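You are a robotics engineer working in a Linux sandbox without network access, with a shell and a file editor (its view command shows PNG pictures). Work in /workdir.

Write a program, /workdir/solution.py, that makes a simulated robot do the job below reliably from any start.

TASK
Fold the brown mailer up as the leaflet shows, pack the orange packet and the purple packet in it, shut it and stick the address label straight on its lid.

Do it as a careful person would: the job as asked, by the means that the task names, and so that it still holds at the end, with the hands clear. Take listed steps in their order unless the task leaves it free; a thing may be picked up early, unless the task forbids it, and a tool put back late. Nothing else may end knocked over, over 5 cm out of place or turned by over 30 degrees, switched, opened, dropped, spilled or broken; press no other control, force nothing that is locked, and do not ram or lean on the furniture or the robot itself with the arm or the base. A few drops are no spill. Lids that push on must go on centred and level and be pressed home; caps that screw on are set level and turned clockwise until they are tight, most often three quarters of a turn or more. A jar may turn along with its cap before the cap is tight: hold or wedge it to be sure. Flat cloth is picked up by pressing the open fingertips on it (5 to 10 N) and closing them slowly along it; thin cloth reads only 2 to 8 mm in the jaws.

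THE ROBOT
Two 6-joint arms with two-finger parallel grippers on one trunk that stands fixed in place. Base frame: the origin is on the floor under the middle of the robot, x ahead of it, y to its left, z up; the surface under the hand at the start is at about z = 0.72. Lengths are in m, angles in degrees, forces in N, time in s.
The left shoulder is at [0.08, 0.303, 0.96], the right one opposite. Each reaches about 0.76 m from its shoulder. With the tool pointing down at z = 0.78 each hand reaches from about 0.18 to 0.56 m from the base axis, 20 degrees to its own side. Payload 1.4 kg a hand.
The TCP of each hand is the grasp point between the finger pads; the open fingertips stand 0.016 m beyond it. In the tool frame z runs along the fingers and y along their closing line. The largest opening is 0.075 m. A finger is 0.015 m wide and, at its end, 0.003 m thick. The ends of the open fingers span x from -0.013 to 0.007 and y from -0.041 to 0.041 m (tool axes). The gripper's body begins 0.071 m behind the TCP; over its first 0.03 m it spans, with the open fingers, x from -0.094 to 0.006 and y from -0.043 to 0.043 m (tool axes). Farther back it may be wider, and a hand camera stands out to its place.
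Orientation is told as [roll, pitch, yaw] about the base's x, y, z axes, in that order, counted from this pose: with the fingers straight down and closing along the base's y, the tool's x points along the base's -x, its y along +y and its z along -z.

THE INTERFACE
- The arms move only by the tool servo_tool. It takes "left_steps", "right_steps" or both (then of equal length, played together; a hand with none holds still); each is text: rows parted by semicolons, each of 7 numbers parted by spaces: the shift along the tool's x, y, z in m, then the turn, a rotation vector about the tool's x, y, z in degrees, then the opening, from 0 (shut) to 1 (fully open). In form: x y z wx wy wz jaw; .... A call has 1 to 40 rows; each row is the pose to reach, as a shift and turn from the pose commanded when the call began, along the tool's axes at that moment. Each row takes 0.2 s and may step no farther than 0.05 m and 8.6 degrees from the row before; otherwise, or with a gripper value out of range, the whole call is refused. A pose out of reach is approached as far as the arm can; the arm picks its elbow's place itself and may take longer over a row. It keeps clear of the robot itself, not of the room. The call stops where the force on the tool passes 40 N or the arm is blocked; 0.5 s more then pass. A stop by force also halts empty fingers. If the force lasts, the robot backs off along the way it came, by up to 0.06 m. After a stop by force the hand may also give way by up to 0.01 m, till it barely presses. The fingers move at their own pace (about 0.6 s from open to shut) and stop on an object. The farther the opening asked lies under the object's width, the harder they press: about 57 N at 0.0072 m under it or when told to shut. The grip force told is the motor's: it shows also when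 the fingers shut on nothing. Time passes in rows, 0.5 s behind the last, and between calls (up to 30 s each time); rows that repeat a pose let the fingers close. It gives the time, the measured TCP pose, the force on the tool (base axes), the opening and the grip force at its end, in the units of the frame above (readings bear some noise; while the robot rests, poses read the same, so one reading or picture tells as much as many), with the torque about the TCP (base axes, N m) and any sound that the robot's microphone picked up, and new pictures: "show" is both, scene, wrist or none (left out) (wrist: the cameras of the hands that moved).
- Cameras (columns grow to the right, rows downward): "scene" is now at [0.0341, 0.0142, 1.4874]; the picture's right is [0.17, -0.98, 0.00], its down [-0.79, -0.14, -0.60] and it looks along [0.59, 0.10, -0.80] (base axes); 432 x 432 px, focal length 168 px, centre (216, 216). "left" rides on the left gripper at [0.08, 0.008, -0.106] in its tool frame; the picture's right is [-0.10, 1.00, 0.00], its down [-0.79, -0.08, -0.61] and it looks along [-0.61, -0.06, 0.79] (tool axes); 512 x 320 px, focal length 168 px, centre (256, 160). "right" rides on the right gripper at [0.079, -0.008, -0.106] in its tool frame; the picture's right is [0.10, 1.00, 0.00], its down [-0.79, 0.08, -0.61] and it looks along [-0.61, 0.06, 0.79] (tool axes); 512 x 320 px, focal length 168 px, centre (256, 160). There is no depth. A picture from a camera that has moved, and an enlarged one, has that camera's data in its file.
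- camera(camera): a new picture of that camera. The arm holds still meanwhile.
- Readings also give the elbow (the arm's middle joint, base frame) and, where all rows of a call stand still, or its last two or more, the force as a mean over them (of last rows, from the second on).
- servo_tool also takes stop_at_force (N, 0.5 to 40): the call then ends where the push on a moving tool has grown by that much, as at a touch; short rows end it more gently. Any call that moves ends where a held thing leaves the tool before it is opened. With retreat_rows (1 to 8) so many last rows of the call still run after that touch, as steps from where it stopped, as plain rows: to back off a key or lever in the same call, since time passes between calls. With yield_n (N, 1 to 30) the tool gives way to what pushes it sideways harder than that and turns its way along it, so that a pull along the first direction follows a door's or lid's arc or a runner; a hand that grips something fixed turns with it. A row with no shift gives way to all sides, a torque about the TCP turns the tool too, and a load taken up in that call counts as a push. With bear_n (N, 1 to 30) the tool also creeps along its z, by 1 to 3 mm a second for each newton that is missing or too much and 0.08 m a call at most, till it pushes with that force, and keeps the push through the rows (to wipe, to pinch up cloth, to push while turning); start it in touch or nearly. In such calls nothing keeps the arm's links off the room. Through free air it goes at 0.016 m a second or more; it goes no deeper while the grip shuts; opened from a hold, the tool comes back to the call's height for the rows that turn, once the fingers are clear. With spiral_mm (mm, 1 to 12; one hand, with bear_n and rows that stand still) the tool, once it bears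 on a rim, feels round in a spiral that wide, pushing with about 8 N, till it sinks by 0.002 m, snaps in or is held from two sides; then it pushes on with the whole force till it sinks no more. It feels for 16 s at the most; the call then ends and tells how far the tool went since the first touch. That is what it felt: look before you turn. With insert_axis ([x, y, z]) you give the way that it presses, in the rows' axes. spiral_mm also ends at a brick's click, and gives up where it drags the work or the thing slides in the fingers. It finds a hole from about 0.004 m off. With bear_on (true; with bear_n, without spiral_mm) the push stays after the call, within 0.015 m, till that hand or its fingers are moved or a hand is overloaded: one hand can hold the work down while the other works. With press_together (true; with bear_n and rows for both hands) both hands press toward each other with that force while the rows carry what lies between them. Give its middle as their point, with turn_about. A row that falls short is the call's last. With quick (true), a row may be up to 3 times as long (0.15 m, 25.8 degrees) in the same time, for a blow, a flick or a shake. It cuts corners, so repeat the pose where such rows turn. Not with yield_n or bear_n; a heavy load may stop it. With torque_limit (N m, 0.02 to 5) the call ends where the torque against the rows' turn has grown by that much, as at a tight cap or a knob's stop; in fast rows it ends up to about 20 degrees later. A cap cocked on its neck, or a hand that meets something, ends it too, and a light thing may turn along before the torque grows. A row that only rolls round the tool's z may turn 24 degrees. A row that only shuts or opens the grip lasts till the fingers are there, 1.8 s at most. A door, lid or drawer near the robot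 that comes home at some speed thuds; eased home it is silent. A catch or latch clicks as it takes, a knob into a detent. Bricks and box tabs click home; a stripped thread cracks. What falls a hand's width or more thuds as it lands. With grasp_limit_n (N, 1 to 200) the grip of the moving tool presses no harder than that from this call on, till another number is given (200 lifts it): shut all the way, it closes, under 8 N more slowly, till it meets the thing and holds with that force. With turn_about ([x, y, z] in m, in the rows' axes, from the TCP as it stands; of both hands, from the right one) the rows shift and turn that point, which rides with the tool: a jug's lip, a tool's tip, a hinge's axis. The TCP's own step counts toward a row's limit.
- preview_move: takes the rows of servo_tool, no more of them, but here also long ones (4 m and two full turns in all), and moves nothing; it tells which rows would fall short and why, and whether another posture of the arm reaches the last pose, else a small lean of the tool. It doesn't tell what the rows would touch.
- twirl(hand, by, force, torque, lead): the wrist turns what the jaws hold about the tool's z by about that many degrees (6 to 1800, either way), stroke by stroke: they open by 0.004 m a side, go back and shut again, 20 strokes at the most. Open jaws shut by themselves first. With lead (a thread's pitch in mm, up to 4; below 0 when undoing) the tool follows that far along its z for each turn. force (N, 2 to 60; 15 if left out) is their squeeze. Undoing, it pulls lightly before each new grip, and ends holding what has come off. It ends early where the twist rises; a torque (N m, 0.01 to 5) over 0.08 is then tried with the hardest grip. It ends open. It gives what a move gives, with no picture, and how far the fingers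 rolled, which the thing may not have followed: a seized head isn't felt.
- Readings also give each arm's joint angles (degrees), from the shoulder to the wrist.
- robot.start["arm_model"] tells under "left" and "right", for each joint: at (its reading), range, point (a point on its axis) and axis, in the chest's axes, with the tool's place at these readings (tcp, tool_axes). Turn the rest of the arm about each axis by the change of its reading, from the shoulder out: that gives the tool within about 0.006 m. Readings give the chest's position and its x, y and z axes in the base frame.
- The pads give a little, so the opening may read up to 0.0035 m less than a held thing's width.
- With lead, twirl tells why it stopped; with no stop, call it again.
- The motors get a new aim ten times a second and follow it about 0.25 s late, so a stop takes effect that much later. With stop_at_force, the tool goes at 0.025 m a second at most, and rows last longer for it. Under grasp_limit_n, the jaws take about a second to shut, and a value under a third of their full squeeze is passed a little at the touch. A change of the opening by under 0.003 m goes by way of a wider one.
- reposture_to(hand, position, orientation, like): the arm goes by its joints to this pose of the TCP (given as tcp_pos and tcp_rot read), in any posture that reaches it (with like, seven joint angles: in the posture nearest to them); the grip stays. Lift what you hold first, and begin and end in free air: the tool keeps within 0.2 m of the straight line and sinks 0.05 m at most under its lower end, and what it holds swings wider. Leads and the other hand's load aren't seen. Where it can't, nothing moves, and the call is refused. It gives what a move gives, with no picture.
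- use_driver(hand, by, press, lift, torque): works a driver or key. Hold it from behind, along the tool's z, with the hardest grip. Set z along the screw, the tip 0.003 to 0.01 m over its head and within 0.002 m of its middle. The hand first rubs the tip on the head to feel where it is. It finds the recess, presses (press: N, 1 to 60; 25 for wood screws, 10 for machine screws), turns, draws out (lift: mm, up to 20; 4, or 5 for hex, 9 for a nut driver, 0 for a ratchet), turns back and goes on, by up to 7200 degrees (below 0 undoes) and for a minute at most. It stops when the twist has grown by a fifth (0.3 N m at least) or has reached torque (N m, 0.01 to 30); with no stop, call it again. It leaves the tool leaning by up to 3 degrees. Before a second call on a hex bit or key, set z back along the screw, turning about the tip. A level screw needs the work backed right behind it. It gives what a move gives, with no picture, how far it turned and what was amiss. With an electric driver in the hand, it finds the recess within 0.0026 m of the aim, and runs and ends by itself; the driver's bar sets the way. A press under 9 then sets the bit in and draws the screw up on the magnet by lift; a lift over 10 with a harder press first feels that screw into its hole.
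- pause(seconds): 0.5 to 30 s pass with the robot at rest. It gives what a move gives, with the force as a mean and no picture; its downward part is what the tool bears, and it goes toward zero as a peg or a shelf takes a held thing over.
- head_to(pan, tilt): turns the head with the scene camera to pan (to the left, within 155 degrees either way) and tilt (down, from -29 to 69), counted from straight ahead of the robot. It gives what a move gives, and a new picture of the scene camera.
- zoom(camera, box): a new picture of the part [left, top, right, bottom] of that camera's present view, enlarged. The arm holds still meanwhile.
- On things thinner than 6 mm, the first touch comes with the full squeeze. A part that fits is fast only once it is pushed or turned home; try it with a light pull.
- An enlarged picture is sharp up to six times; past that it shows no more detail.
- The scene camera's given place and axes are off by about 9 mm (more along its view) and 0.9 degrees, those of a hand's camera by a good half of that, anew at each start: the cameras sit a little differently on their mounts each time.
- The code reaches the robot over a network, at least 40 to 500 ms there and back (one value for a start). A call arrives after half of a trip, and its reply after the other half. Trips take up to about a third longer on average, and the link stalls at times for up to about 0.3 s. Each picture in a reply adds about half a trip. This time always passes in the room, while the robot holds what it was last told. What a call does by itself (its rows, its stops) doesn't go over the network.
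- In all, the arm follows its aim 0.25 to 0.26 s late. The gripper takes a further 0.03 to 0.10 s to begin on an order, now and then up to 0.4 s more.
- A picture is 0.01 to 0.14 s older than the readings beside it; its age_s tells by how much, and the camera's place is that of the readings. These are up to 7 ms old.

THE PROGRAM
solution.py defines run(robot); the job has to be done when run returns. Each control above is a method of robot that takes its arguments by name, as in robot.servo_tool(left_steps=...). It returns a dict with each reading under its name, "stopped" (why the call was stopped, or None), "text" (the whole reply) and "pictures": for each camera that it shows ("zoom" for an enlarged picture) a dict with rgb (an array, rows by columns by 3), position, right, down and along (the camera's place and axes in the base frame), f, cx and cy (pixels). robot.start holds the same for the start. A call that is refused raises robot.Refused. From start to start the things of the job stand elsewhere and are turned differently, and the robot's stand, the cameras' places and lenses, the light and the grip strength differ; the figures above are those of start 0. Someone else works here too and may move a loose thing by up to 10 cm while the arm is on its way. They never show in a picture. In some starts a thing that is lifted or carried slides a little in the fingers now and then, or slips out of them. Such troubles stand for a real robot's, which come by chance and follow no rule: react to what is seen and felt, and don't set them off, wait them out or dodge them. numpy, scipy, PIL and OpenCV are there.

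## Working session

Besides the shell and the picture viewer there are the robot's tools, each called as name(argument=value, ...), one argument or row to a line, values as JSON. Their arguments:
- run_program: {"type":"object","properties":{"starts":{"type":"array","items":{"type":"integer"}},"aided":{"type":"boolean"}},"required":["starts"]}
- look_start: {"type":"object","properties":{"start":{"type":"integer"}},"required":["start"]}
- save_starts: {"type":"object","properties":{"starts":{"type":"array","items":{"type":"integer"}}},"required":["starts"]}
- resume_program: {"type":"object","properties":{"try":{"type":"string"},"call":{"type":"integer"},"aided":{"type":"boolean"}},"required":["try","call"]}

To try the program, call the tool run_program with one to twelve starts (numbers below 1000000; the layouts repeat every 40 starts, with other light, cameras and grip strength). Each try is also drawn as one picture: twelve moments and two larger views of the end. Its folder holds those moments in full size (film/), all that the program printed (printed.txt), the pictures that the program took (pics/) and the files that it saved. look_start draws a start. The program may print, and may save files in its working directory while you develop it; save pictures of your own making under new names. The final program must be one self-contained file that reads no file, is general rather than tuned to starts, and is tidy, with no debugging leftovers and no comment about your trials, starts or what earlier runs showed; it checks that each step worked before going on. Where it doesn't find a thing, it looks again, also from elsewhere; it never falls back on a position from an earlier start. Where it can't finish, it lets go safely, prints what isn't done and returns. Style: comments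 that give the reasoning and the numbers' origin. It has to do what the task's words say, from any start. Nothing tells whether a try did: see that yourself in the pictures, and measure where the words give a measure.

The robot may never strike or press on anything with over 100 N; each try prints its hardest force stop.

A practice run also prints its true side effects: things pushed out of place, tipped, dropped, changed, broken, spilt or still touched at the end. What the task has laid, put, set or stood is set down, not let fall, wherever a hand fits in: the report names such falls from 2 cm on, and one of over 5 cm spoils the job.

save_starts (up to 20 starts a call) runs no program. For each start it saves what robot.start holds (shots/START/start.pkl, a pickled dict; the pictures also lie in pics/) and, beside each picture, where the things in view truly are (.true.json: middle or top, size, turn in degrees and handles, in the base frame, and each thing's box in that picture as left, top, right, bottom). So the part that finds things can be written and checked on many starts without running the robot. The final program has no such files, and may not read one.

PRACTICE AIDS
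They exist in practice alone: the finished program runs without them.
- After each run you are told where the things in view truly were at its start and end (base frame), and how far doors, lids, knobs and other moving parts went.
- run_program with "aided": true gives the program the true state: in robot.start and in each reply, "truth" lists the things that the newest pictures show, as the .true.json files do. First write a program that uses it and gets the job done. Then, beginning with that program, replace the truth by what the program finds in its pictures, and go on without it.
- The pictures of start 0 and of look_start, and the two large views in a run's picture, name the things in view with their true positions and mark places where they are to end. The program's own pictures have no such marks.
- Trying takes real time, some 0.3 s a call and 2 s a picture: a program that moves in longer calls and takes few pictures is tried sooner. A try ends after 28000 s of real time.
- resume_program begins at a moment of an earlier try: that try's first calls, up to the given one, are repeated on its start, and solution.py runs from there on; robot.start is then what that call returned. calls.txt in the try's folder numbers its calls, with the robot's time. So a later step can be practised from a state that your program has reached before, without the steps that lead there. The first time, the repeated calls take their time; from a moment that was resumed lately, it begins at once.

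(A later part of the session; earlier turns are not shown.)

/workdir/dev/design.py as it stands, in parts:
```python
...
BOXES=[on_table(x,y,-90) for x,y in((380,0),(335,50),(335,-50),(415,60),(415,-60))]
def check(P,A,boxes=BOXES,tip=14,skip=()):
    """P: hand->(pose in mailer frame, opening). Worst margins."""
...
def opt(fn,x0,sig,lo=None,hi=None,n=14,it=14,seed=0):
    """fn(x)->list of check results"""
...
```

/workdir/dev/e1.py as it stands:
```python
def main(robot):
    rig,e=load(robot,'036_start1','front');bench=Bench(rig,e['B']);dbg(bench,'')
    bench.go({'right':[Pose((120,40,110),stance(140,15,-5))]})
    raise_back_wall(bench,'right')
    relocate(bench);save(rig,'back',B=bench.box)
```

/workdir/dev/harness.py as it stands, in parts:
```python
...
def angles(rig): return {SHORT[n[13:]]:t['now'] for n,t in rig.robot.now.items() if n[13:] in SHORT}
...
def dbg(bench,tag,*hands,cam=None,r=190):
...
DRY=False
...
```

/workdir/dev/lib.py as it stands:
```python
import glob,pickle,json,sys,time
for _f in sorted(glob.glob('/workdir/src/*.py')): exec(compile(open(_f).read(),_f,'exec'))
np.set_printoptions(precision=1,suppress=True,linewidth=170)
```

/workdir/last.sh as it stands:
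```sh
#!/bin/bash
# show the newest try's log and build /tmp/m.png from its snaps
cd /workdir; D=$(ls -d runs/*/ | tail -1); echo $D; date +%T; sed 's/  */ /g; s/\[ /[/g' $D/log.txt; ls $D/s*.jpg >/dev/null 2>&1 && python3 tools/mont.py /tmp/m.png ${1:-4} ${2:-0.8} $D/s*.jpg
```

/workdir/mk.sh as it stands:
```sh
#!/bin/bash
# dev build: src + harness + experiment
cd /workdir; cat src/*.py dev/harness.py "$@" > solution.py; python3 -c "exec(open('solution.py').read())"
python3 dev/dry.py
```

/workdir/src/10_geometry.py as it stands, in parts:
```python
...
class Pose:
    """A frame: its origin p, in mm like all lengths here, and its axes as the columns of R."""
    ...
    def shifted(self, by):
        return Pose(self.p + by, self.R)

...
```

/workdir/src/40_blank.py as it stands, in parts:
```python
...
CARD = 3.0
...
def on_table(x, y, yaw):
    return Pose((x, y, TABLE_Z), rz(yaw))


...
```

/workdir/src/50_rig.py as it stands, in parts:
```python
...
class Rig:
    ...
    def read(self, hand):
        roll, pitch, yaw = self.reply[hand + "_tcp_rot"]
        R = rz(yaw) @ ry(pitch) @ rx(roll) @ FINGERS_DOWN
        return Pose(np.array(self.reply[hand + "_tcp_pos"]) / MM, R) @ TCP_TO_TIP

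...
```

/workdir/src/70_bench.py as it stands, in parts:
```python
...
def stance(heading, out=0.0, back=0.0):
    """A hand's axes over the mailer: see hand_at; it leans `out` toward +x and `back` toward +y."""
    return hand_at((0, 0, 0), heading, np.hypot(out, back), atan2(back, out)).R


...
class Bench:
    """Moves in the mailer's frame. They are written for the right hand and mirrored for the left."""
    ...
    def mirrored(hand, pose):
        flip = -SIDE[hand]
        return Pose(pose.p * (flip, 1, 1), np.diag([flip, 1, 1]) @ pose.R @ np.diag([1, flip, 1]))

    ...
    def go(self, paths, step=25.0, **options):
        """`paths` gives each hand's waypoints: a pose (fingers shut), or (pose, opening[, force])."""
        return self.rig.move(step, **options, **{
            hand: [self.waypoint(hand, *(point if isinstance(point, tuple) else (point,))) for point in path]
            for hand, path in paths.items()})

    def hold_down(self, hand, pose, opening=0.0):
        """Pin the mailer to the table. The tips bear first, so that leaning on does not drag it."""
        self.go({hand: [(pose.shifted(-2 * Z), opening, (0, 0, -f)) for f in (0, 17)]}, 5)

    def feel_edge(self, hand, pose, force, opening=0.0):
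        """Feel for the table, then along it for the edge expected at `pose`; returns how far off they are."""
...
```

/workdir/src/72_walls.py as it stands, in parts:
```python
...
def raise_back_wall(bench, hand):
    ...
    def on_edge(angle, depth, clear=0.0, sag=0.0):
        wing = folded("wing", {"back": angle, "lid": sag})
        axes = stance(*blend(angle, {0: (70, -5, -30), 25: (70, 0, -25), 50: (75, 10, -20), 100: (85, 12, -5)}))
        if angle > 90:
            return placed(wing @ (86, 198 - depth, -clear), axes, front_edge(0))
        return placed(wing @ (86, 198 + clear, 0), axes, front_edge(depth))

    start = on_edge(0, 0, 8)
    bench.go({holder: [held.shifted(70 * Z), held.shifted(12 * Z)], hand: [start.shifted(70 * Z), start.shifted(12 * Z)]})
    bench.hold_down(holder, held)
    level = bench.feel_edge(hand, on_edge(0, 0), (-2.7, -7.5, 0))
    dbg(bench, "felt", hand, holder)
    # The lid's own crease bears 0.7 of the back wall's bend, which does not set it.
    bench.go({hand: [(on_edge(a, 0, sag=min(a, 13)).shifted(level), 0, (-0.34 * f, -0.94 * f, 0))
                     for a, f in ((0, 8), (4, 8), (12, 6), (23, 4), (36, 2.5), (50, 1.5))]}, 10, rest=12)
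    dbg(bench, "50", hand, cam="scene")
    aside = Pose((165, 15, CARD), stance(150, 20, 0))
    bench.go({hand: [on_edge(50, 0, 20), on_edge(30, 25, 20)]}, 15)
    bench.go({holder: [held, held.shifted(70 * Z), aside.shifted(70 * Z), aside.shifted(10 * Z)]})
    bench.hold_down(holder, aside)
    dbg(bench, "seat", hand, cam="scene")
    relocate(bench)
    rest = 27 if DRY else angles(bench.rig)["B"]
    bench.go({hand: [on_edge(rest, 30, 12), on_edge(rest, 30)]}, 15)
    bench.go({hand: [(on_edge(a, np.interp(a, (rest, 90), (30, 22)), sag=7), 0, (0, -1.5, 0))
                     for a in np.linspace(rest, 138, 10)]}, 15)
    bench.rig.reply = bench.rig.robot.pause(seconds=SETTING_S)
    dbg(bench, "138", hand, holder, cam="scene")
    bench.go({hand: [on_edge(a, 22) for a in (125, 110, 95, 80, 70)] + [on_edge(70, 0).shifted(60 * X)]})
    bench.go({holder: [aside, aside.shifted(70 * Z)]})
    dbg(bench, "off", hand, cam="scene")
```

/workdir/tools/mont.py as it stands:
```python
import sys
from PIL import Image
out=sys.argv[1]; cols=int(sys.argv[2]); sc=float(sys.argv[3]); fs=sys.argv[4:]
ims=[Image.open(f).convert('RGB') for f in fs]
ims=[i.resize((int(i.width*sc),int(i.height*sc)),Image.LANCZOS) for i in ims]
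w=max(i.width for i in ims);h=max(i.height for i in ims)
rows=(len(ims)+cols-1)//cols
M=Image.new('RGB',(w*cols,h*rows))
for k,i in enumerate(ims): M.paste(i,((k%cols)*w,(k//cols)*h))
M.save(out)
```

resume_program(
  try="036_start1",
  call=77,
  aided=true,
)

```text
start 1: the program ran to its end; ended at 201 s after 20 calls; force stops 0; side effects: none; picture: runs/039_start1/film.png
truly, at the start (base frame, m): brown mailer middle [0.414, -0.024, 0.721], turned -91.0 degrees; orange packet middle [0.505, 0.259, 0.728], turned 54.0 degrees; brown mailer inside top [0.418, -0.024, 0.723], turned -91.0 degrees; purple packet middle [0.601, 0.2, 0.728], turned 85.0 degrees; address label middle [0.459, -0.368, 0.795], turned -84.0 degrees; brown mailer right front ear middle [0.333, -0.125, 0.721], turned to -0.0 degrees (shut 90.0, open 0.0); pin cap middle [0.38, 0.535, 0.738], turned -47.0 degrees; brown mailer right wall top middle [0.412, -0.166, 0.721], turned to 0.0 degrees (shut 90.0, open 0.0); brown mailer right outer wall middle [0.412, -0.135, 0.721], turned to -0.0 degrees (shut 90.0, open 0.0); brown mailer right inner wall middle [0.411, -0.196, 0.721], turned to 0.0 degrees (shut 90.0, open 0.0); brown mailer front wall middle [0.334, -0.023, 0.721], turned to 0.0 degrees (shut 90.0, open 0.0); wooden hub middle [0.39, 0.615, 0.746], turned -118.0 degrees; axle cap middle [0.445, 0.534, 0.742], turned 81.0 degrees; brown mailer right back ear middle [0.491, -0.128, 0.721], turned to 0.0 degrees (shut 90.0, open 0.0); bobbin cradle middle [0.465, 0.58, 0.73], turned -90.0 degrees; brown mailer back wall middle [0.494, -0.025, 0.721], turned to -0.0 degrees (shut 90.0, open 0.0)
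truly, at the end (base frame, m): brown mailer middle [0.38, -0.003, 0.724], turned -85.0 degrees; orange packet middle [0.505, 0.259, 0.728], turned 54.0 degrees; brown mailer inside top [0.384, -0.002, 0.725], turned -85.0 degrees; purple packet middle [0.601, 0.2, 0.728], turned 85.0 degrees; address label middle [0.459, -0.368, 0.795], turned -84.0 degrees; brown mailer left inner wall middle [0.365, 0.169, 0.724], turned to 0.3 degrees (shut 90.0, open 0.0); brown mailer left wall top middle [0.368, 0.139, 0.724], turned to -0.3 degrees (shut 90.0, open 0.0); brown mailer left outer wall middle [0.37, 0.108, 0.724], turned to -0.0 degrees (shut 90.0, open 0.0); brown mailer left front ear middle [0.315, 0.095, 0.752], turned to -1.2 degrees (shut 90.0, open 0.0); brown mailer left back ear middle [0.449, 0.106, 0.722], turned to 0.0 degrees (shut 90.0, open 0.0); brown mailer right back ear middle [0.467, -0.098, 0.722], turned to 0.0 degrees (shut 90.0, open 0.0); brown mailer right lid wing middle [0.546, -0.081, 0.722], turned to 0.4 degrees (shut 90.0, open 0.0); brown mailer right wall top middle [0.392, -0.144, 0.724], turned to -0.2 degrees (shut 90.0, open 0.0); brown mailer left lid wing middle [0.531, 0.102, 0.722], turned to -0.0 degrees (shut 90.0, open 0.0); brown mailer right inner wall middle [0.394, -0.174, 0.724], turned to 0.1 degrees (shut 90.0, open 0.0); brown mailer right outer wall middle [0.389, -0.113, 0.724], turned to 0.1 degrees (shut 90.0, open 0.0)
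truly, parts that move: brown mailer right front ear turns from 90 (shut) to 0 (open) degrees: -0 at the start, -1.2 to -0 on the way, -1.2 at the end; brown mailer right wall top turns from 90 (shut) to 0 (open) degrees: 0 at the start, -0.2 to 0 on the way, -0.2 at the end; brown mailer right outer wall turns from 90 (shut) to 0 (open) degrees: -0 at the start, -0 to 0.1 on the way, 0.1 at the end; brown mailer right inner wall turns from 90 (shut) to 0 (open) degrees: 0 at the start, 0 to 0.1 on the way, 0.1 at the end; brown mailer front wall turns from 90 (shut) to 0 (open) degrees: 0 at the start, 0 to 80.1 on the way, 80 at the end; brown mailer right back ear turns from 90 (shut) to 0 (open) degrees: 0 at the start, 0 to 0 on the way, 0 at the end; brown mailer back wall turns from 90 (shut) to 0 (open) degrees: -0 at the start, -0 to 2.5 on the way, 2.5 at the end; brown mailer left outer wall turns from 90 (shut) to 0 (open) degrees: 0.1 at the start, -0 to 0.1 on the way, -0 at the end
```

```bash
cd /workdir && ./last.sh 4 .7
```

```text
runs/039_start1/
17:32:36
#77 t145 d[-0 -0 0] F=80 Lfe=-1 Rfe=-1
#82 t160 felt d[-0 -0 0] |r [84. 199.8 -3.9] e[-2 52 25] F[4 2 12] |l [43. -15.9 -1.8] e[-15 15 13] F[1 -1 25]
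#84 t167 50 d[-0 -0 0] B=2 |r [84.9 126. 118.3] e[0 1 -2] F[-2 4 0]
#88 t176 seat d[-0 -0 0] |r [86.7 212.7 63.9] e[0 1 1] F[3 -5 2]
#93 t194 138 d[-0 -0 0] |r [88. -45.9 78.5] e[0 -1 0] F[-1 3 -2] |l [167.5 12.4 -1.2] e[-9 5 9] F[3 0 24]
#96 t200 off d[-0 -0 0] tilt3 |r [147.9 110.6 138.4] e[1 1 -1] F[-1 6 0]
SAVED back call 97
```

View /tmp/m.png

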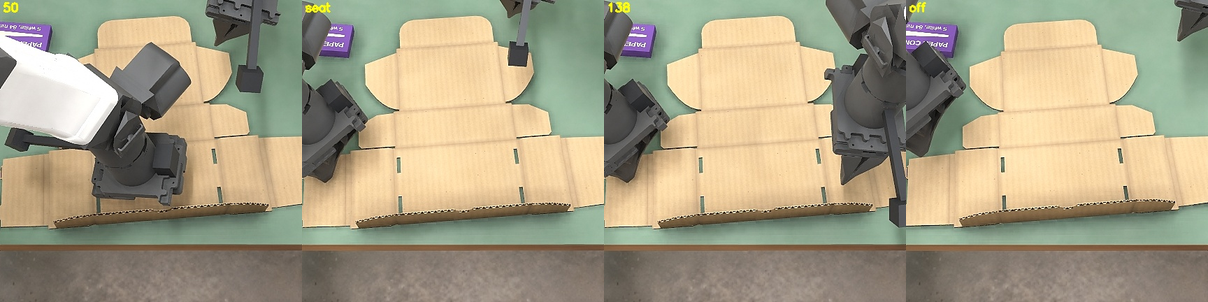

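```bash
cd /workdir && python3 - <<'E'
s=open('src/72_walls.py').read()
a=s.index("    bench.go({hand: [(on_edge(a, 0, sag=min");b=s.index('    dbg(bench, "50"')
s=s[:a]+'''    for a, f in ((0, 8), (5, 8), (10, 8), (15, 7), (21, 6), (28, 5), (36, 3.5), (50, 2)):
        bench.go({hand: [(on_edge(a, 0, sag=min(a, 13)).shifted(level), 0, (-0.34 * f, -0.94 * f, 0))]}, 10)
        dbg(bench, str(a), hand, cam=hand)
'''+s[b:]
open('src/72_walls.py','w').write(s)
E
./mk.sh dev/e1.py
```

```text
dry done
```

resume_program(
  try="036_start1",
  call=77,
  aided=true,
)

```text
start 1: the program ran to its end; ended at 209 s after 35 calls; force stops 0; side effects: none; picture: runs/040_start1/film.png
truly, at the start (base frame, m): brown mailer middle [0.414, -0.024, 0.721], turned -91.0 degrees; orange packet middle [0.505, 0.259, 0.728], turned 54.0 degrees; brown mailer inside top [0.418, -0.024, 0.723], turned -91.0 degrees; purple packet middle [0.601, 0.2, 0.728], turned 85.0 degrees; address label middle [0.459, -0.368, 0.795], turned -84.0 degrees; brown mailer right front ear middle [0.333, -0.125, 0.721], turned to -0.0 degrees (shut 90.0, open 0.0); pin cap middle [0.38, 0.535, 0.738], turned -47.0 degrees; brown mailer right wall top middle [0.412, -0.166, 0.721], turned to 0.0 degrees (shut 90.0, open 0.0); brown mailer right outer wall middle [0.412, -0.135, 0.721], turned to -0.0 degrees (shut 90.0, open 0.0); brown mailer right inner wall middle [0.411, -0.196, 0.721], turned to 0.0 degrees (shut 90.0, open 0.0); brown mailer front wall middle [0.334, -0.023, 0.721], turned to 0.0 degrees (shut 90.0, open 0.0); wooden hub middle [0.39, 0.615, 0.746], turned -118.0 degrees; axle cap middle [0.445, 0.534, 0.742], turned 81.0 degrees; brown mailer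 right back ear middle [0.491, -0.128, 0.721], turned to 0.0 degrees (shut 90.0, open 0.0); bobbin cradle middle [0.465, 0.58, 0.73], turned -90.0 degrees; brown mailer back wall middle [0.494, -0.025, 0.721], turned to -0.0 degrees (shut 90.0, open 0.0)
truly, at the end (base frame, m): brown mailer middle [0.379, -0.003, 0.722], turned -86.0 degrees; orange packet middle [0.505, 0.259, 0.728], turned 54.0 degrees; brown mailer inside top [0.383, -0.002, 0.723], turned -86.0 degrees; purple packet middle [0.601, 0.2, 0.728], turned 85.0 degrees; address label middle [0.459, -0.368, 0.795], turned -84.0 degrees; brown mailer left inner wall middle [0.366, 0.169, 0.722], turned to 0.3 degrees (shut 90.0, open 0.0); brown mailer left wall top middle [0.368, 0.139, 0.722], turned to -0.3 degrees (shut 90.0, open 0.0); brown mailer left outer wall middle [0.37, 0.108, 0.722], turned to -0.0 degrees (shut 90.0, open 0.0); brown mailer left front ear middle [0.314, 0.095, 0.747], turned to -1.2 degrees (shut 90.0, open 0.0); brown mailer left back ear middle [0.449, 0.106, 0.722], turned to 0.0 degrees (shut 90.0, open 0.0); brown mailer right back ear middle [0.466, -0.099, 0.722], turned to 0.0 degrees (shut 90.0, open 0.0); brown mailer right lid wing middle [0.545, -0.082, 0.722], turned to 0.3 degrees (shut 90.0, open 0.0); brown mailer left lid wing middle [0.531, 0.102, 0.722], turned to 0.0 degrees (shut 90.0, open 0.0); brown mailer right wall top middle [0.39, -0.144, 0.722], turned to -0.2 degrees (shut 90.0, open 0.0); brown mailer right inner wall middle [0.393, -0.174, 0.722], turned to 0.1 degrees (shut 90.0, open 0.0); brown mailer right outer wall middle [0.388, -0.113, 0.722], turned to 0.1 degrees (shut 90.0, open 0.0)
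truly, parts that move: brown mailer right front ear turns from 90 (shut) to 0 (open) degrees: -0 at the start, -1.2 to -0 on the way, -1.2 at the end; brown mailer right wall top turns from 90 (shut) to 0 (open) degrees: 0 at the start, -0.2 to 0 on the way, -0.2 at the end; brown mailer right outer wall turns from 90 (shut) to 0 (open) degrees: -0 at the start, -0 to 0.1 on the way, 0.1 at the end; brown mailer right inner wall turns from 90 (shut) to 0 (open) degrees: 0 at the start, 0 to 0.1 on the way, 0.1 at the end; brown mailer front wall turns from 90 (shut) to 0 (open) degrees: 0 at the start, 0 to 80.1 on the way, 80 at the end; brown mailer right back ear turns from 90 (shut) to 0 (open) degrees: 0 at the start, 0 to 0 on the way, 0 at the end; brown mailer back wall turns from 90 (shut) to 0 (open) degrees: -0 at the start, -0 to 13.1 on the way, 0.7 at the end; brown mailer left outer wall turns from 90 (shut) to 0 (open) degrees: 0.1 at the start, -0 to 0.1 on the way, -0 at the end
```

```bash
cd /workdir && ./last.sh 4 .6
```

```text
runs/040_start1/
17:36:42
#77 t145 d[-0 -0 0] F=80 Lfe=-1 Rfe=-1
#82 t160 felt d[-0 -0 0] |r [84.3 199.6 -4. ] e[-1 51 25] F[5 1 12] |l [43.4 -15.9 -1.9] e[-14 15 13] F[1 -1 25]
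#84 t161 0 d[-0 -0 0] |r [83.1 200.9 -0.7] e[3 36 14] F[6 0 1]
#86 t163 5 d[-0 -1 0] B=4 Lid=4 Rw=3 |r [84.8 199.3 16.8] e[5 36 11] F[-1 12 -2]
#88 t165 10 d[-0 -1 0] B=9 Lid=10 Rw=6 |r [85.4 194.1 37.3] e[6 35 10] F[3 4 0]
#90 t167 15 d[-0 -1 0] B=13 Lid=13 Rw=8 |r [85.6 188.4 53.3] e[5 31 8] F[2 5 -1]
#92 t168 21 d[-0 -1 -1] B=1 Lid=-1 Rw=0 |r [83.3 161.8 61.2] e[2 7 0] F[3 -4 -2]
#94 t170 28 d[-0 -1 -1] |r [82.7 150.2 75.3] e[1 0 -2] F[-1 3 -1]
#96 t172 36 d[-0 -1 -1] |r [83.4 142.9 93.5] e[0 -1 -2] F[-3 11 -1]
#98 t174 50 d[-0 -1 -1] |r [85. 123.8 118.7] e[1 1 -1] F[-5 10 -1]
#99 t174 50 d[-0 -1 -1] |r [85. 123.8 118.7] e[1 1 -1] F[-5 10 -1]
#103 t184 seat d[-0 -1 -1] |r [87.1 211.8 63.9] e[0 0 1] F[0 -1 0]
#108 t202 138 d[0 0 0] |r [87.7 -45.9 79.2] e[0 -1 0] F[-1 2 -1] |l [167.7 10.3 -1.1] e[-9 5 9] F[0 1 22]
#111 t208 off d[0 0 0] |r [148.6 111.4 137.8] e[1 2 -1] F[0 5 0]
SAVED back call 112
```

View /tmp/m.png

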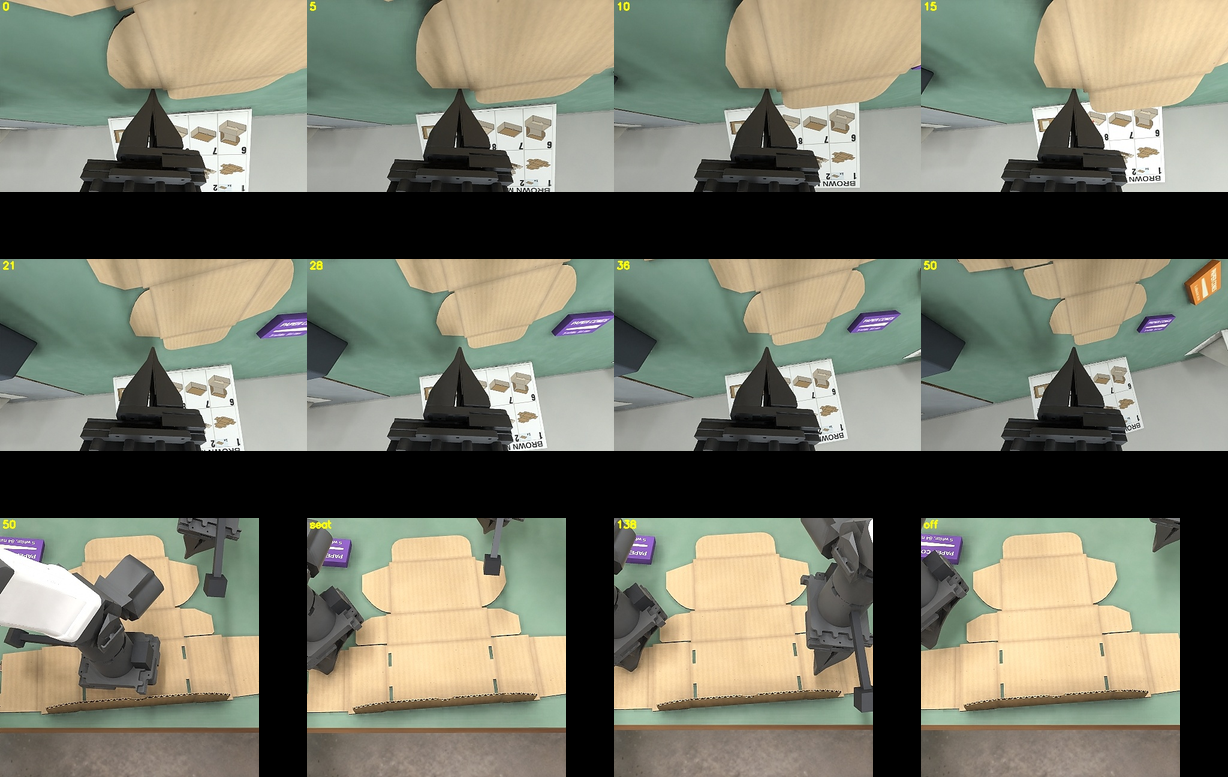

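```bash
cd /workdir
python3 - <<'E'
s=open('src/72_walls.py').read()
a=s.index("    for a, f in ((0, 8), (5, 8)");b=s.index('    dbg(bench, "50"')
s=s[:a]+'''    way = np.array((-0.34, -0.94, 0))
    bench.go({hand: [(on_edge(a, 0, clear, a).shifted(level), 0, f * way)
                     for a, clear, f in ((0, 0, 8), (7, 0, 8), (14, 0, 8), (14, 0, 8), (9, 0, 6), (5, 0, 2), (4, 10, 0))]})
    dbg(bench, "eased", hand, cam=hand)
    bench.go({hand: [on_edge(0, 0, 12).shifted(level), (on_edge(0, 0).shifted(level), 0, 6 * way)]}, 8)
    for a, f in ((10, 6), (16, 6), (22, 6), (29, 5), (38, 4), (50, 3)):
        bench.go({hand: [(on_edge(a, 10, sag=min(a, 13)).shifted(level), 0, f * way)]}, 10)
        dbg(bench, str(a), hand, cam=hand)
'''+s[b:]
open('src/72_walls.py','w').write(s)
E
./mk.sh dev/e1.py
```

```text
dry done
```

resume_program(
  try="036_start1",
  call=77,
  aided=true,
)

```text
start 1: the program ran to its end; ended at 211 s after 34 calls; force stops 0; side effects: none; picture: runs/041_start1/film.png
truly, at the start (base frame, m): brown mailer middle [0.414, -0.024, 0.721], turned -91.0 degrees; orange packet middle [0.505, 0.259, 0.728], turned 54.0 degrees; brown mailer inside top [0.418, -0.024, 0.723], turned -91.0 degrees; purple packet middle [0.601, 0.2, 0.728], turned 85.0 degrees; address label middle [0.459, -0.368, 0.795], turned -84.0 degrees; brown mailer right front ear middle [0.333, -0.125, 0.721], turned to -0.0 degrees (shut 90.0, open 0.0); pin cap middle [0.38, 0.535, 0.738], turned -47.0 degrees; brown mailer right wall top middle [0.412, -0.166, 0.721], turned to 0.0 degrees (shut 90.0, open 0.0); brown mailer right outer wall middle [0.412, -0.135, 0.721], turned to -0.0 degrees (shut 90.0, open 0.0); brown mailer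 right inner wall middle [0.411, -0.196, 0.721], turned to 0.0 degrees (shut 90.0, open 0.0); brown mailer front wall middle [0.334, -0.023, 0.721], turned to 0.0 degrees (shut 90.0, open 0.0); wooden hub middle [0.39, 0.615, 0.746], turned -118.0 degrees; axle cap middle [0.445, 0.534, 0.742], turned 81.0 degrees; brown mailer right back ear middle [0.491, -0.128, 0.721], turned to 0.0 degrees (shut 90.0, open 0.0); bobbin cradle middle [0.465, 0.58, 0.73], turned -90.0 degrees; brown mailer back wall middle [0.494, -0.025, 0.721], turned to -0.0 degrees (shut 90.0, open 0.0)
truly, at the end (base frame, m): brown mailer middle [0.379, -0.003, 0.722], turned -85.0 degrees; orange packet middle [0.505, 0.259, 0.728], turned 54.0 degrees; brown mailer inside top [0.383, -0.002, 0.724], turned -85.0 degrees; purple packet middle [0.601, 0.2, 0.728], turned 85.0 degrees; address label middle [0.459, -0.368, 0.795], turned -84.0 degrees; brown mailer left inner wall middle [0.366, 0.169, 0.722], turned to 0.3 degrees (shut 90.0, open 0.0); brown mailer left wall top middle [0.368, 0.139, 0.722], turned to -0.3 degrees (shut 90.0, open 0.0); brown mailer left outer wall middle [0.37, 0.108, 0.722], turned to -0.0 degrees (shut 90.0, open 0.0); brown mailer left front ear middle [0.314, 0.095, 0.749], turned to -1.2 degrees (shut 90.0, open 0.0); brown mailer left back ear middle [0.449, 0.106, 0.722], turned to 0.0 degrees (shut 90.0, open 0.0); brown mailer right back ear middle [0.466, -0.099, 0.722], turned to 0.0 degrees (shut 90.0, open 0.0); brown mailer right lid wing middle [0.545, -0.082, 0.722], turned to 0.5 degrees (shut 90.0, open 0.0); brown mailer right wall top middle [0.39, -0.144, 0.722], turned to -0.2 degrees (shut 90.0, open 0.0); brown mailer left lid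 wing middle [0.531, 0.102, 0.722], turned to 0.0 degrees (shut 90.0, open 0.0); brown mailer right inner wall middle [0.393, -0.174, 0.722], turned to 0.1 degrees (shut 90.0, open 0.0); brown mailer right outer wall middle [0.388, -0.113, 0.722], turned to 0.1 degrees (shut 90.0, open 0.0)
truly, parts that move: brown mailer right front ear turns from 90 (shut) to 0 (open) degrees: -0 at the start, -1.2 to -0 on the way, -1.2 at the end; brown mailer right wall top turns from 90 (shut) to 0 (open) degrees: 0 at the start, -0.2 to 0 on the way, -0.2 at the end; brown mailer right outer wall turns from 90 (shut) to 0 (open) degrees: -0 at the start, -0 to 0.1 on the way, 0.1 at the end; brown mailer right inner wall turns from 90 (shut) to 0 (open) degrees: 0 at the start, 0 to 0.1 on the way, 0.1 at the end; brown mailer front wall turns from 90 (shut) to 0 (open) degrees: 0 at the start, 0 to 80.1 on the way, 80 at the end; brown mailer right back ear turns from 90 (shut) to 0 (open) degrees: 0 at the start, 0 to 0 on the way, 0 at the end; brown mailer back wall turns from 90 (shut) to 0 (open) degrees: -0 at the start, -0 to 16.5 on the way, 1.7 at the end; brown mailer left outer wall turns from 90 (shut) to 0 (open) degrees: 0.1 at the start, -0 to 0.1 on the way, -0 at the end
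```

```bash
cd /workdir && ./last.sh 4 .6
```

```text
runs/041_start1/
17:40:58
#77 t145 d[-0 -0 0] F=80 Lfe=-1 Rfe=-1
#82 t160 felt d[-0 -0 0] |r [84.3 199.6 -4. ] e[-1 51 25] F[5 1 12] |l [43.4 -15.9 -1.9] e[-14 15 13] F[1 -1 25]
#84 t163 eased d[-0 -0 0] |r [86.2 208.7 18.6] e[0 1 1] F[-3 6 -2]
#87 t167 10 d[-0 -1 0] B=7 Lid=6 Rw=4 |r [83.8 198.7 28.1] e[2 27 7] F[1 7 -2]
#89 t169 16 d[-0 -1 0] B=12 Lid=11 Rw=6 |r [83.8 192.9 46.9] e[2 28 7] F[1 9 0]
#91 t171 22 d[-0 -1 0] B=16 Lid=14 |r [84.3 185.9 61.3] e[3 28 7] F[4 -2 1]
#93 t173 29 d[-0 -1 0] B=2 Lid=-1 Rw=1 |r [82.6 153.6 67.1] e[1 1 -3] F[2 -3 -2]
#95 t175 38 d[-0 -1 0] |r [81.9 141.7 87.5] e[0 0 -2] F[-2 4 0]
#97 t176 50 d[-0 -1 0] |r [82.3 122. 107.7] e[1 0 -2] F[-2 6 0]
#98 t176 50 d[-0 -1 0] |r [82.3 122. 107.7] e[1 0 -2] F[-2 6 0]
#102 t186 seat d[-0 -1 0] |r [86.1 213.5 64.3] e[-1 2 2] F[3 -7 1]
#107 t205 138 d[-0 0 0] |r [87.5 -46.1 79.4] e[0 -1 1] F[-2 2 -1] |l [167.3 13.4 -1.2] e[-9 5 9] F[1 -1 20]
#110 t210 off d[-0 0 0] tilt1 |r [148.1 111.5 138.8] e[1 2 0] F[-1 6 1]
SAVED back call 111
```

```bash
cd /workdir
python3 - <<'E'
s=open('src/72_walls.py').read()
a=s.index("    level = bench.feel_edge(hand, on_edge");b=s.index('    aside = Pose')
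s=s[:a]+'''    way = np.array((-0.34, -0.94, 0))
    for _ in range(3):
        bench.go({hand: [start.shifted(12 * Z)]})
        level = bench.feel_edge(hand, on_edge(0, 0), 8 * way)
        bench.go({hand: [(on_edge(a, 0, sag=min(a, 15)).shifted(level), 0, f * way)
                         for a, f in ((0, 8), (8, 8), (16, 7), (24, 6), (32, 5), (42, 4), (52, 3))]}, 12, rest=10)
        dbg(bench, "50", hand, cam=hand)
        bench.go({hand: [on_edge(50, 0, 15), on_edge(30, 0, 20)]})
        dbg(bench, "let go", hand, cam=hand)
        if DRY or angles(bench.rig)["B"] > 15:
            break
'''+s[b:]
s=s.replace("{0: (70, -5, -30), 25: (70, 0, -25), 50: (75, 10, -20), 100: (85, 12, -5)}","{0: (70, -5, -30), 8: (70, -5, -30), 22: (75, 0, -42), 32: (78, 5, -42), 55: (80, 10, -30), 100: (85, 12, -5)}")
s=s.replace("    bench.go({hand: [on_edge(50, 0, 20), on_edge(30, 25, 20)]}, 15)\n","")
open('src/72_walls.py','w').write(s)
E
./mk.sh dev/e1.py
```

```text
dry done
```

resume_program(
  try="036_start1",
  call=77,
  aided=true,
)

```text
start 1: the program ran to its end; ended at 216 s after 29 calls; force stops 0; side effects: none; picture: runs/042_start1/film.png
truly, at the start (base frame, m): brown mailer middle [0.414, -0.024, 0.721], turned -91.0 degrees; orange packet middle [0.505, 0.259, 0.728], turned 54.0 degrees; brown mailer inside top [0.418, -0.024, 0.723], turned -91.0 degrees; purple packet middle [0.601, 0.2, 0.728], turned 85.0 degrees; address label middle [0.459, -0.368, 0.795], turned -84.0 degrees; brown mailer right front ear middle [0.333, -0.125, 0.721], turned to -0.0 degrees (shut 90.0, open 0.0); pin cap middle [0.38, 0.535, 0.738], turned -47.0 degrees; brown mailer right wall top middle [0.412, -0.166, 0.721], turned to 0.0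 degrees (shut 90.0, open 0.0); brown mailer right outer wall middle [0.412, -0.135, 0.721], turned to -0.0 degrees (shut 90.0, open 0.0); brown mailer right inner wall middle [0.411, -0.196, 0.721], turned to 0.0 degrees (shut 90.0, open 0.0); brown mailer front wall middle [0.334, -0.023, 0.721], turned to 0.0 degrees (shut 90.0, open 0.0); wooden hub middle [0.39, 0.615, 0.746], turned -118.0 degrees; axle cap middle [0.445, 0.534, 0.742], turned 81.0 degrees; brown mailer right back ear middle [0.491, -0.128, 0.721], turned to 0.0 degrees (shut 90.0, open 0.0); bobbin cradle middle [0.465, 0.58, 0.73], turned -90.0 degrees; brown mailer back wall middle [0.494, -0.025, 0.721], turned to -0.0 degrees (shut 90.0, open 0.0)
truly, at the end (base frame, m): brown mailer middle [0.323, 0.004, 0.722], turned -103.0 degrees; orange packet middle [0.505, 0.259, 0.728], turned 54.0 degrees; brown mailer inside top [0.327, 0.003, 0.723], turned -103.0 degrees; purple packet middle [0.601, 0.2, 0.728], turned 85.0 degrees; address label middle [0.459, -0.368, 0.795], turned -84.0 degrees; brown mailer left inner wall middle [0.361, 0.172, 0.721], turned to 0.6 degrees (shut 90.0, open 0.0); brown mailer left wall top middle [0.354, 0.142, 0.722], turned to -0.6 degrees (shut 90.0, open 0.0); brown mailer right lid wing middle [0.429, -0.114, 0.795], turned to 1.3 degrees (shut 90.0, open 0.0); brown mailer tuck flap middle [0.5, -0.036, 0.848], turned to 0.2 degrees (shut 90.0, open 0.0); brown mailer left outer wall middle [0.347, 0.112, 0.722], turned to -0.0 degrees (shut 90.0, open 0.0); brown mailer left back ear middle [0.415, 0.088, 0.739], turned to 0.6 degrees (shut 90.0, open 0.0); brown mailer left front ear middle [0.289, 0.117, 0.747], turned to -1.1 degrees (shut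 90.0, open 0.0); brown mailer left lid wing middle [0.47, 0.065, 0.794], turned to -3.5 degrees (shut 90.0, open 0.0); brown mailer lid middle [0.449, -0.024, 0.794], turned to 3.8 degrees (shut 90.0, open 0.0); brown mailer right back ear middle [0.371, -0.112, 0.739], turned to 0.0 degrees (shut 90.0, open 0.0); brown mailer back wall middle [0.394, -0.012, 0.74], turned to 41.7 degrees (shut 90.0, open 0.0)
truly, parts that move: brown mailer right front ear turns from 90 (shut) to 0 (open) degrees: -0 at the start, -1.2 to -0 on the way, -1.2 at the end; brown mailer right wall top turns from 90 (shut) to 0 (open) degrees: 0 at the start, -0.2 to 0 on the way, -0.2 at the end; brown mailer right outer wall turns from 90 (shut) to 0 (open) degrees: -0 at the start, -0 to 0.8 on the way, 0.8 at the end; brown mailer right inner wall turns from 90 (shut) to 0 (open) degrees: 0 at the start, 0 to 0 on the way, 0 at the end; brown mailer front wall turns from 90 (shut) to 0 (open) degrees: 0 at the start, 0 to 80.1 on the way, 79.5 at the end; brown mailer right back ear turns from 90 (shut) to 0 (open) degrees: 0 at the start, 0 to 0 on the way, 0 at the end; brown mailer back wall turns from 90 (shut) to 0 (open) degrees: -0 at the start, -0 to 93.9 on the way, 41.7 at the end; brown mailer left outer wall turns from 90 (shut) to 0 (open) degrees: 0.1 at the start, -2.9 to 0.1 on the way, -0 at the end
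```

```bash
cd /workdir && ./last.sh 4 .6
```

```text
runs/042_start1/
17:43:04
#77 t145 d[-0 -0 0] F=80 Lfe=-1 Rfe=-1
#85 t167 50 d[-0 -0 0] B=4 |r [82.9 112.7 121.6] e[0 1 -1] F[-1 -1 -2]
#87 t170 let go d[-0 -0 0] Lid=2 |r [87.4 201.3 89. ] e[0 0 2] F[-1 4 0]
#92 t183 50 d[-1 -1 0] B=56 Lid=15 Rw=4 |r [85.1 124.8 123.2] e[1 8 1] F[-1 3 -2]
#94 t186 let go d[-1 -1 0] B=20 Lid=4 Rw=1 |r [86.5 201.7 88.1] e[-1 1 1] F[2 -7 1]
#97 t192 seat d[-1 -1 0] |r [86.3 201.8 87.9] e[-1 1 1] F[1 -4 1]
#102 t209 138 d[-11 -54 -17] tilt1 B=93 Li=2 Lid=7 Lo=-3 Rw=7 |r [87.5 -33.9 78.1] e[0 11 -1] F[0 1 2] |l [166. 9.2 -1.4] e[-9 1 9] F[1 0 22]
#105 t215 off d[-11 -55 -18] B=42 Lid=4 Lo=-0 Lw=-4 Rw=1 |r [147.2 111. 139.4] e[0 2 0] F[-1 6 -1]
SAVED back call 106
```

```bash
cd /workdir && cat > /tmp/d.py <<'E'
exec(open('/workdir/dev/design.py').read())
BOXES[:]=[on_table(x,y,-90) for x,y in((370,0),(340,50),(395,-50))]
A={'front':80}
def fn(x):
    h=Bench.mirrored('left',Pose((x[0],x[1],3),stance(*x[2:])))
    return [check({'left':(h,0)},{**A,'back':a,'lid':7},skip=('floor',),tip=25) for a in (115,127,138)]
for x0 in ((72,-25,180,55,0),(72,-30,100,55,0),(72,-20,220,55,-10)):
    opt(fn,x0,(3,8,20,5,8),(60,-42,0,20,-40),(72,10,270,62,20),it=10)
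E
python3 /tmp/d.py
```

```text
best -4.2 [ 72. -19. 200.  44.  -3.]
   ql=28/2,1 bar=76 cardl=0/L wing table=16
   ql=28/2,1 bar=76 cardl=-1/L wing table=16
   ql=28/2,1 bar=76 cardl=-1/L wing table=16
best -3.4 [ 72. -38.  70.  48.   0.]
   ql=40/4,1 bar=34 cardl=2/L wing table=5
   ql=40/4,1 bar=34 cardl=0/L back ear table=5
   ql=40/4,1 bar=34 cardl=-1/L wing table=5
best -4.0 [ 71.  -7. 197.  47. -11.]
   ql=23/2,1 bar=77 cardl=2/L wing table=11
   ql=23/2,1 bar=77 cardl=-1/lid table=11
   ql=23/2,1 bar=77 cardl=-1/lid table=11
```

```bash
cd /workdir && python3 - <<'E'
s=open('src/72_walls.py').read()
s=s.replace("Pose((165, 15, CARD), stance(150, 20, 0))","Pose((134, 0, CARD), stance(180, 38, 0))")
s=s.replace("aside.shifted(70 * Z), aside.shifted(10 * Z)]})","(aside.shifted(70 * Z), 60), (aside.shifted(10 * Z), 60)]})").replace("bench.hold_down(holder, aside)","bench.hold_down(holder, aside, 60)")
s=s.replace("[aside, aside.shifted(70 * Z)]","[(aside, 60), (aside.shifted(70 * Z), 60)]").replace("np.linspace(rest, 138, 10)]}, 15)","np.linspace(rest, 140, 10)]}, 8)")
open('src/72_walls.py','w').write(s)
E
./mk.sh dev/e1.py
```

```text
dry done
```

resume_program(
  try="036_start1",
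  call=77,
  aided=true,
)

```text
start 1: the program ran to its end; ended at 193 s after 21 calls; force stops 0; side effects: ord mailer left roll is still touched; picture: runs/043_start1/film.png
truly, at the start (base frame, m): brown mailer middle [0.414, -0.024, 0.721], turned -91.0 degrees; orange packet middle [0.505, 0.259, 0.728], turned 54.0 degrees; brown mailer inside top [0.418, -0.024, 0.723], turned -91.0 degrees; purple packet middle [0.601, 0.2, 0.728], turned 85.0 degrees; address label middle [0.459, -0.368, 0.795], turned -84.0 degrees; brown mailer right front ear middle [0.333, -0.125, 0.721], turned to -0.0 degrees (shut 90.0, open 0.0); pin cap middle [0.38, 0.535, 0.738], turned -47.0 degrees; brown mailer right wall top middle [0.412, -0.166, 0.721], turned to 0.0 degrees (shut 90.0, open 0.0); brown mailer right outer wall middle [0.412, -0.135, 0.721], turned to -0.0 degrees (shut 90.0, open 0.0); brown mailer right inner wall middle [0.411, -0.196, 0.721], turned to 0.0 degrees (shut 90.0, open 0.0); brown mailer front wall middle [0.334, -0.023, 0.721], turned to 0.0 degrees (shut 90.0, open 0.0); wooden hub middle [0.39, 0.615, 0.746], turned -118.0 degrees; axle cap middle [0.445, 0.534, 0.742], turned 81.0 degrees; brown mailer right back ear middle [0.491, -0.128, 0.721], turned to 0.0 degrees (shut 90.0, open 0.0); bobbin cradle middle [0.465, 0.58, 0.73], turned -90.0 degrees; brown mailer back wall middle [0.494, -0.025, 0.721], turned to -0.0 degrees (shut 90.0, open 0.0)
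truly, at the end (base frame, m): brown mailer middle [0.379, -0.003, 0.722], turned -85.0 degrees; orange packet middle [0.505, 0.259, 0.728], turned 54.0 degrees; brown mailer inside top [0.383, -0.002, 0.723], turned -85.0 degrees; purple packet middle [0.601, 0.2, 0.728], turned 85.0 degrees; brown mailer left wall top middle [0.368, 0.139, 0.721], turned to 0.9 degrees (shut 90.0, open 0.0); brown mailer left inner wall middle [0.366, 0.169, 0.722], turned to 0.2 degrees (shut 90.0, open 0.0); brown mailer left outer wall middle [0.37, 0.108, 0.721], turned to -0.2 degrees (shut 90.0, open 0.0); brown mailer left front ear middle [0.314, 0.095, 0.747], turned to -1.2 degrees (shut 90.0, open 0.0); brown mailer right lid wing middle [0.537, -0.082, 0.762], turned to 1.2 degrees (shut 90.0, open 0.0); brown mailer left back ear middle [0.448, 0.106, 0.731], turned to 0.0 degrees (shut 90.0, open 0.0); brown mailer tuck flap middle [0.598, 0.015, 0.79], turned to -0.0 degrees (shut 90.0, open 0.0); brown mailer lid middle [0.53, 0.009, 0.761], turned to 2.7 degrees (shut 90.0, open 0.0); brown mailer right back ear middle [0.464, -0.099, 0.731], turned to 0.0 degrees (shut 90.0, open 0.0); brown mailer front wall middle [0.322, -0.007, 0.748], turned to 80.1 degrees (shut 90.0, open 0.0); brown mailer left lid wing middle [0.523, 0.101, 0.761], turned to 0.0 degrees (shut 90.0, open 0.0); brown mailer back wall middle [0.457, 0.004, 0.731], turned to 20.6 degrees (shut 90.0, open 0.0)
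truly, parts that move: brown mailer right front ear turns from 90 (shut) to 0 (open) degrees: -0 at the start, -1.2 to -0 on the way, -1.2 at the end; brown mailer right wall top turns from 90 (shut) to 0 (open) degrees: 0 at the start, -0.2 to 0 on the way, -0.2 at the end; brown mailer right outer wall turns from 90 (shut) to 0 (open) degrees: -0 at the start, -0 to -0 on the way, 0 at the end; brown mailer right inner wall turns from 90 (shut) to 0 (open) degrees: 0 at the start, 0 to 0 on the way, 0 at the end; brown mailer front wall turns from 90 (shut) to 0 (open) degrees: 0 at the start, 0 to 80.1 on the way, 80.1 at the end; brown mailer right back ear turns from 90 (shut) to 0 (open) degrees: 0 at the start, 0 to 0 on the way, 0 at the end; brown mailer back wall turns from 90 (shut) to 0 (open) degrees: -0 at the start, -0 to 56.3 on the way, 20.6 at the end; brown mailer left outer wall turns from 90 (shut) to 0 (open) degrees: 0.1 at the start, -0.2 to 0.1 on the way, -0.2 at the end
```

```bash
cd /workdir && ./last.sh 4 .7
```

```text
runs/043_start1/
17:45:33
#77 t145 d[-0 -0 0] F=80 Lfe=-1 Rfe=-1
#85 t167 50 d[-0 -0 0] B=5 |r [82.7 112.8 121.8] e[0 1 -1] F[-2 4 0]
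#87 t170 let go d[-0 -0 0] |r [87.3 200.4 89.1] e[0 -1 2] F[3 -7 2]
#92 t183 50 d[-0 -1 0] B=56 Lid=14 Rw=4 |r [85.2 124.8 123.4] e[1 9 1] F[-1 2 -2]
#94 t185 let go d[-0 -1 0] B=20 Lid=3 Rw=1 |r [86.7 202.4 89. ] e[-1 1 2] F[0 2 3]
#97 t192 seat d[-0 -1 0] |r [86.5 201.7 88.3] e[-1 1 2] F[0 -1 1]
EXC KeyError('B') [('main', "raise_back_wall(bench,'right')"), ('raise_back_wall', 'rest = 27 if DRY else angles(bench.rig)["B"]')]
```

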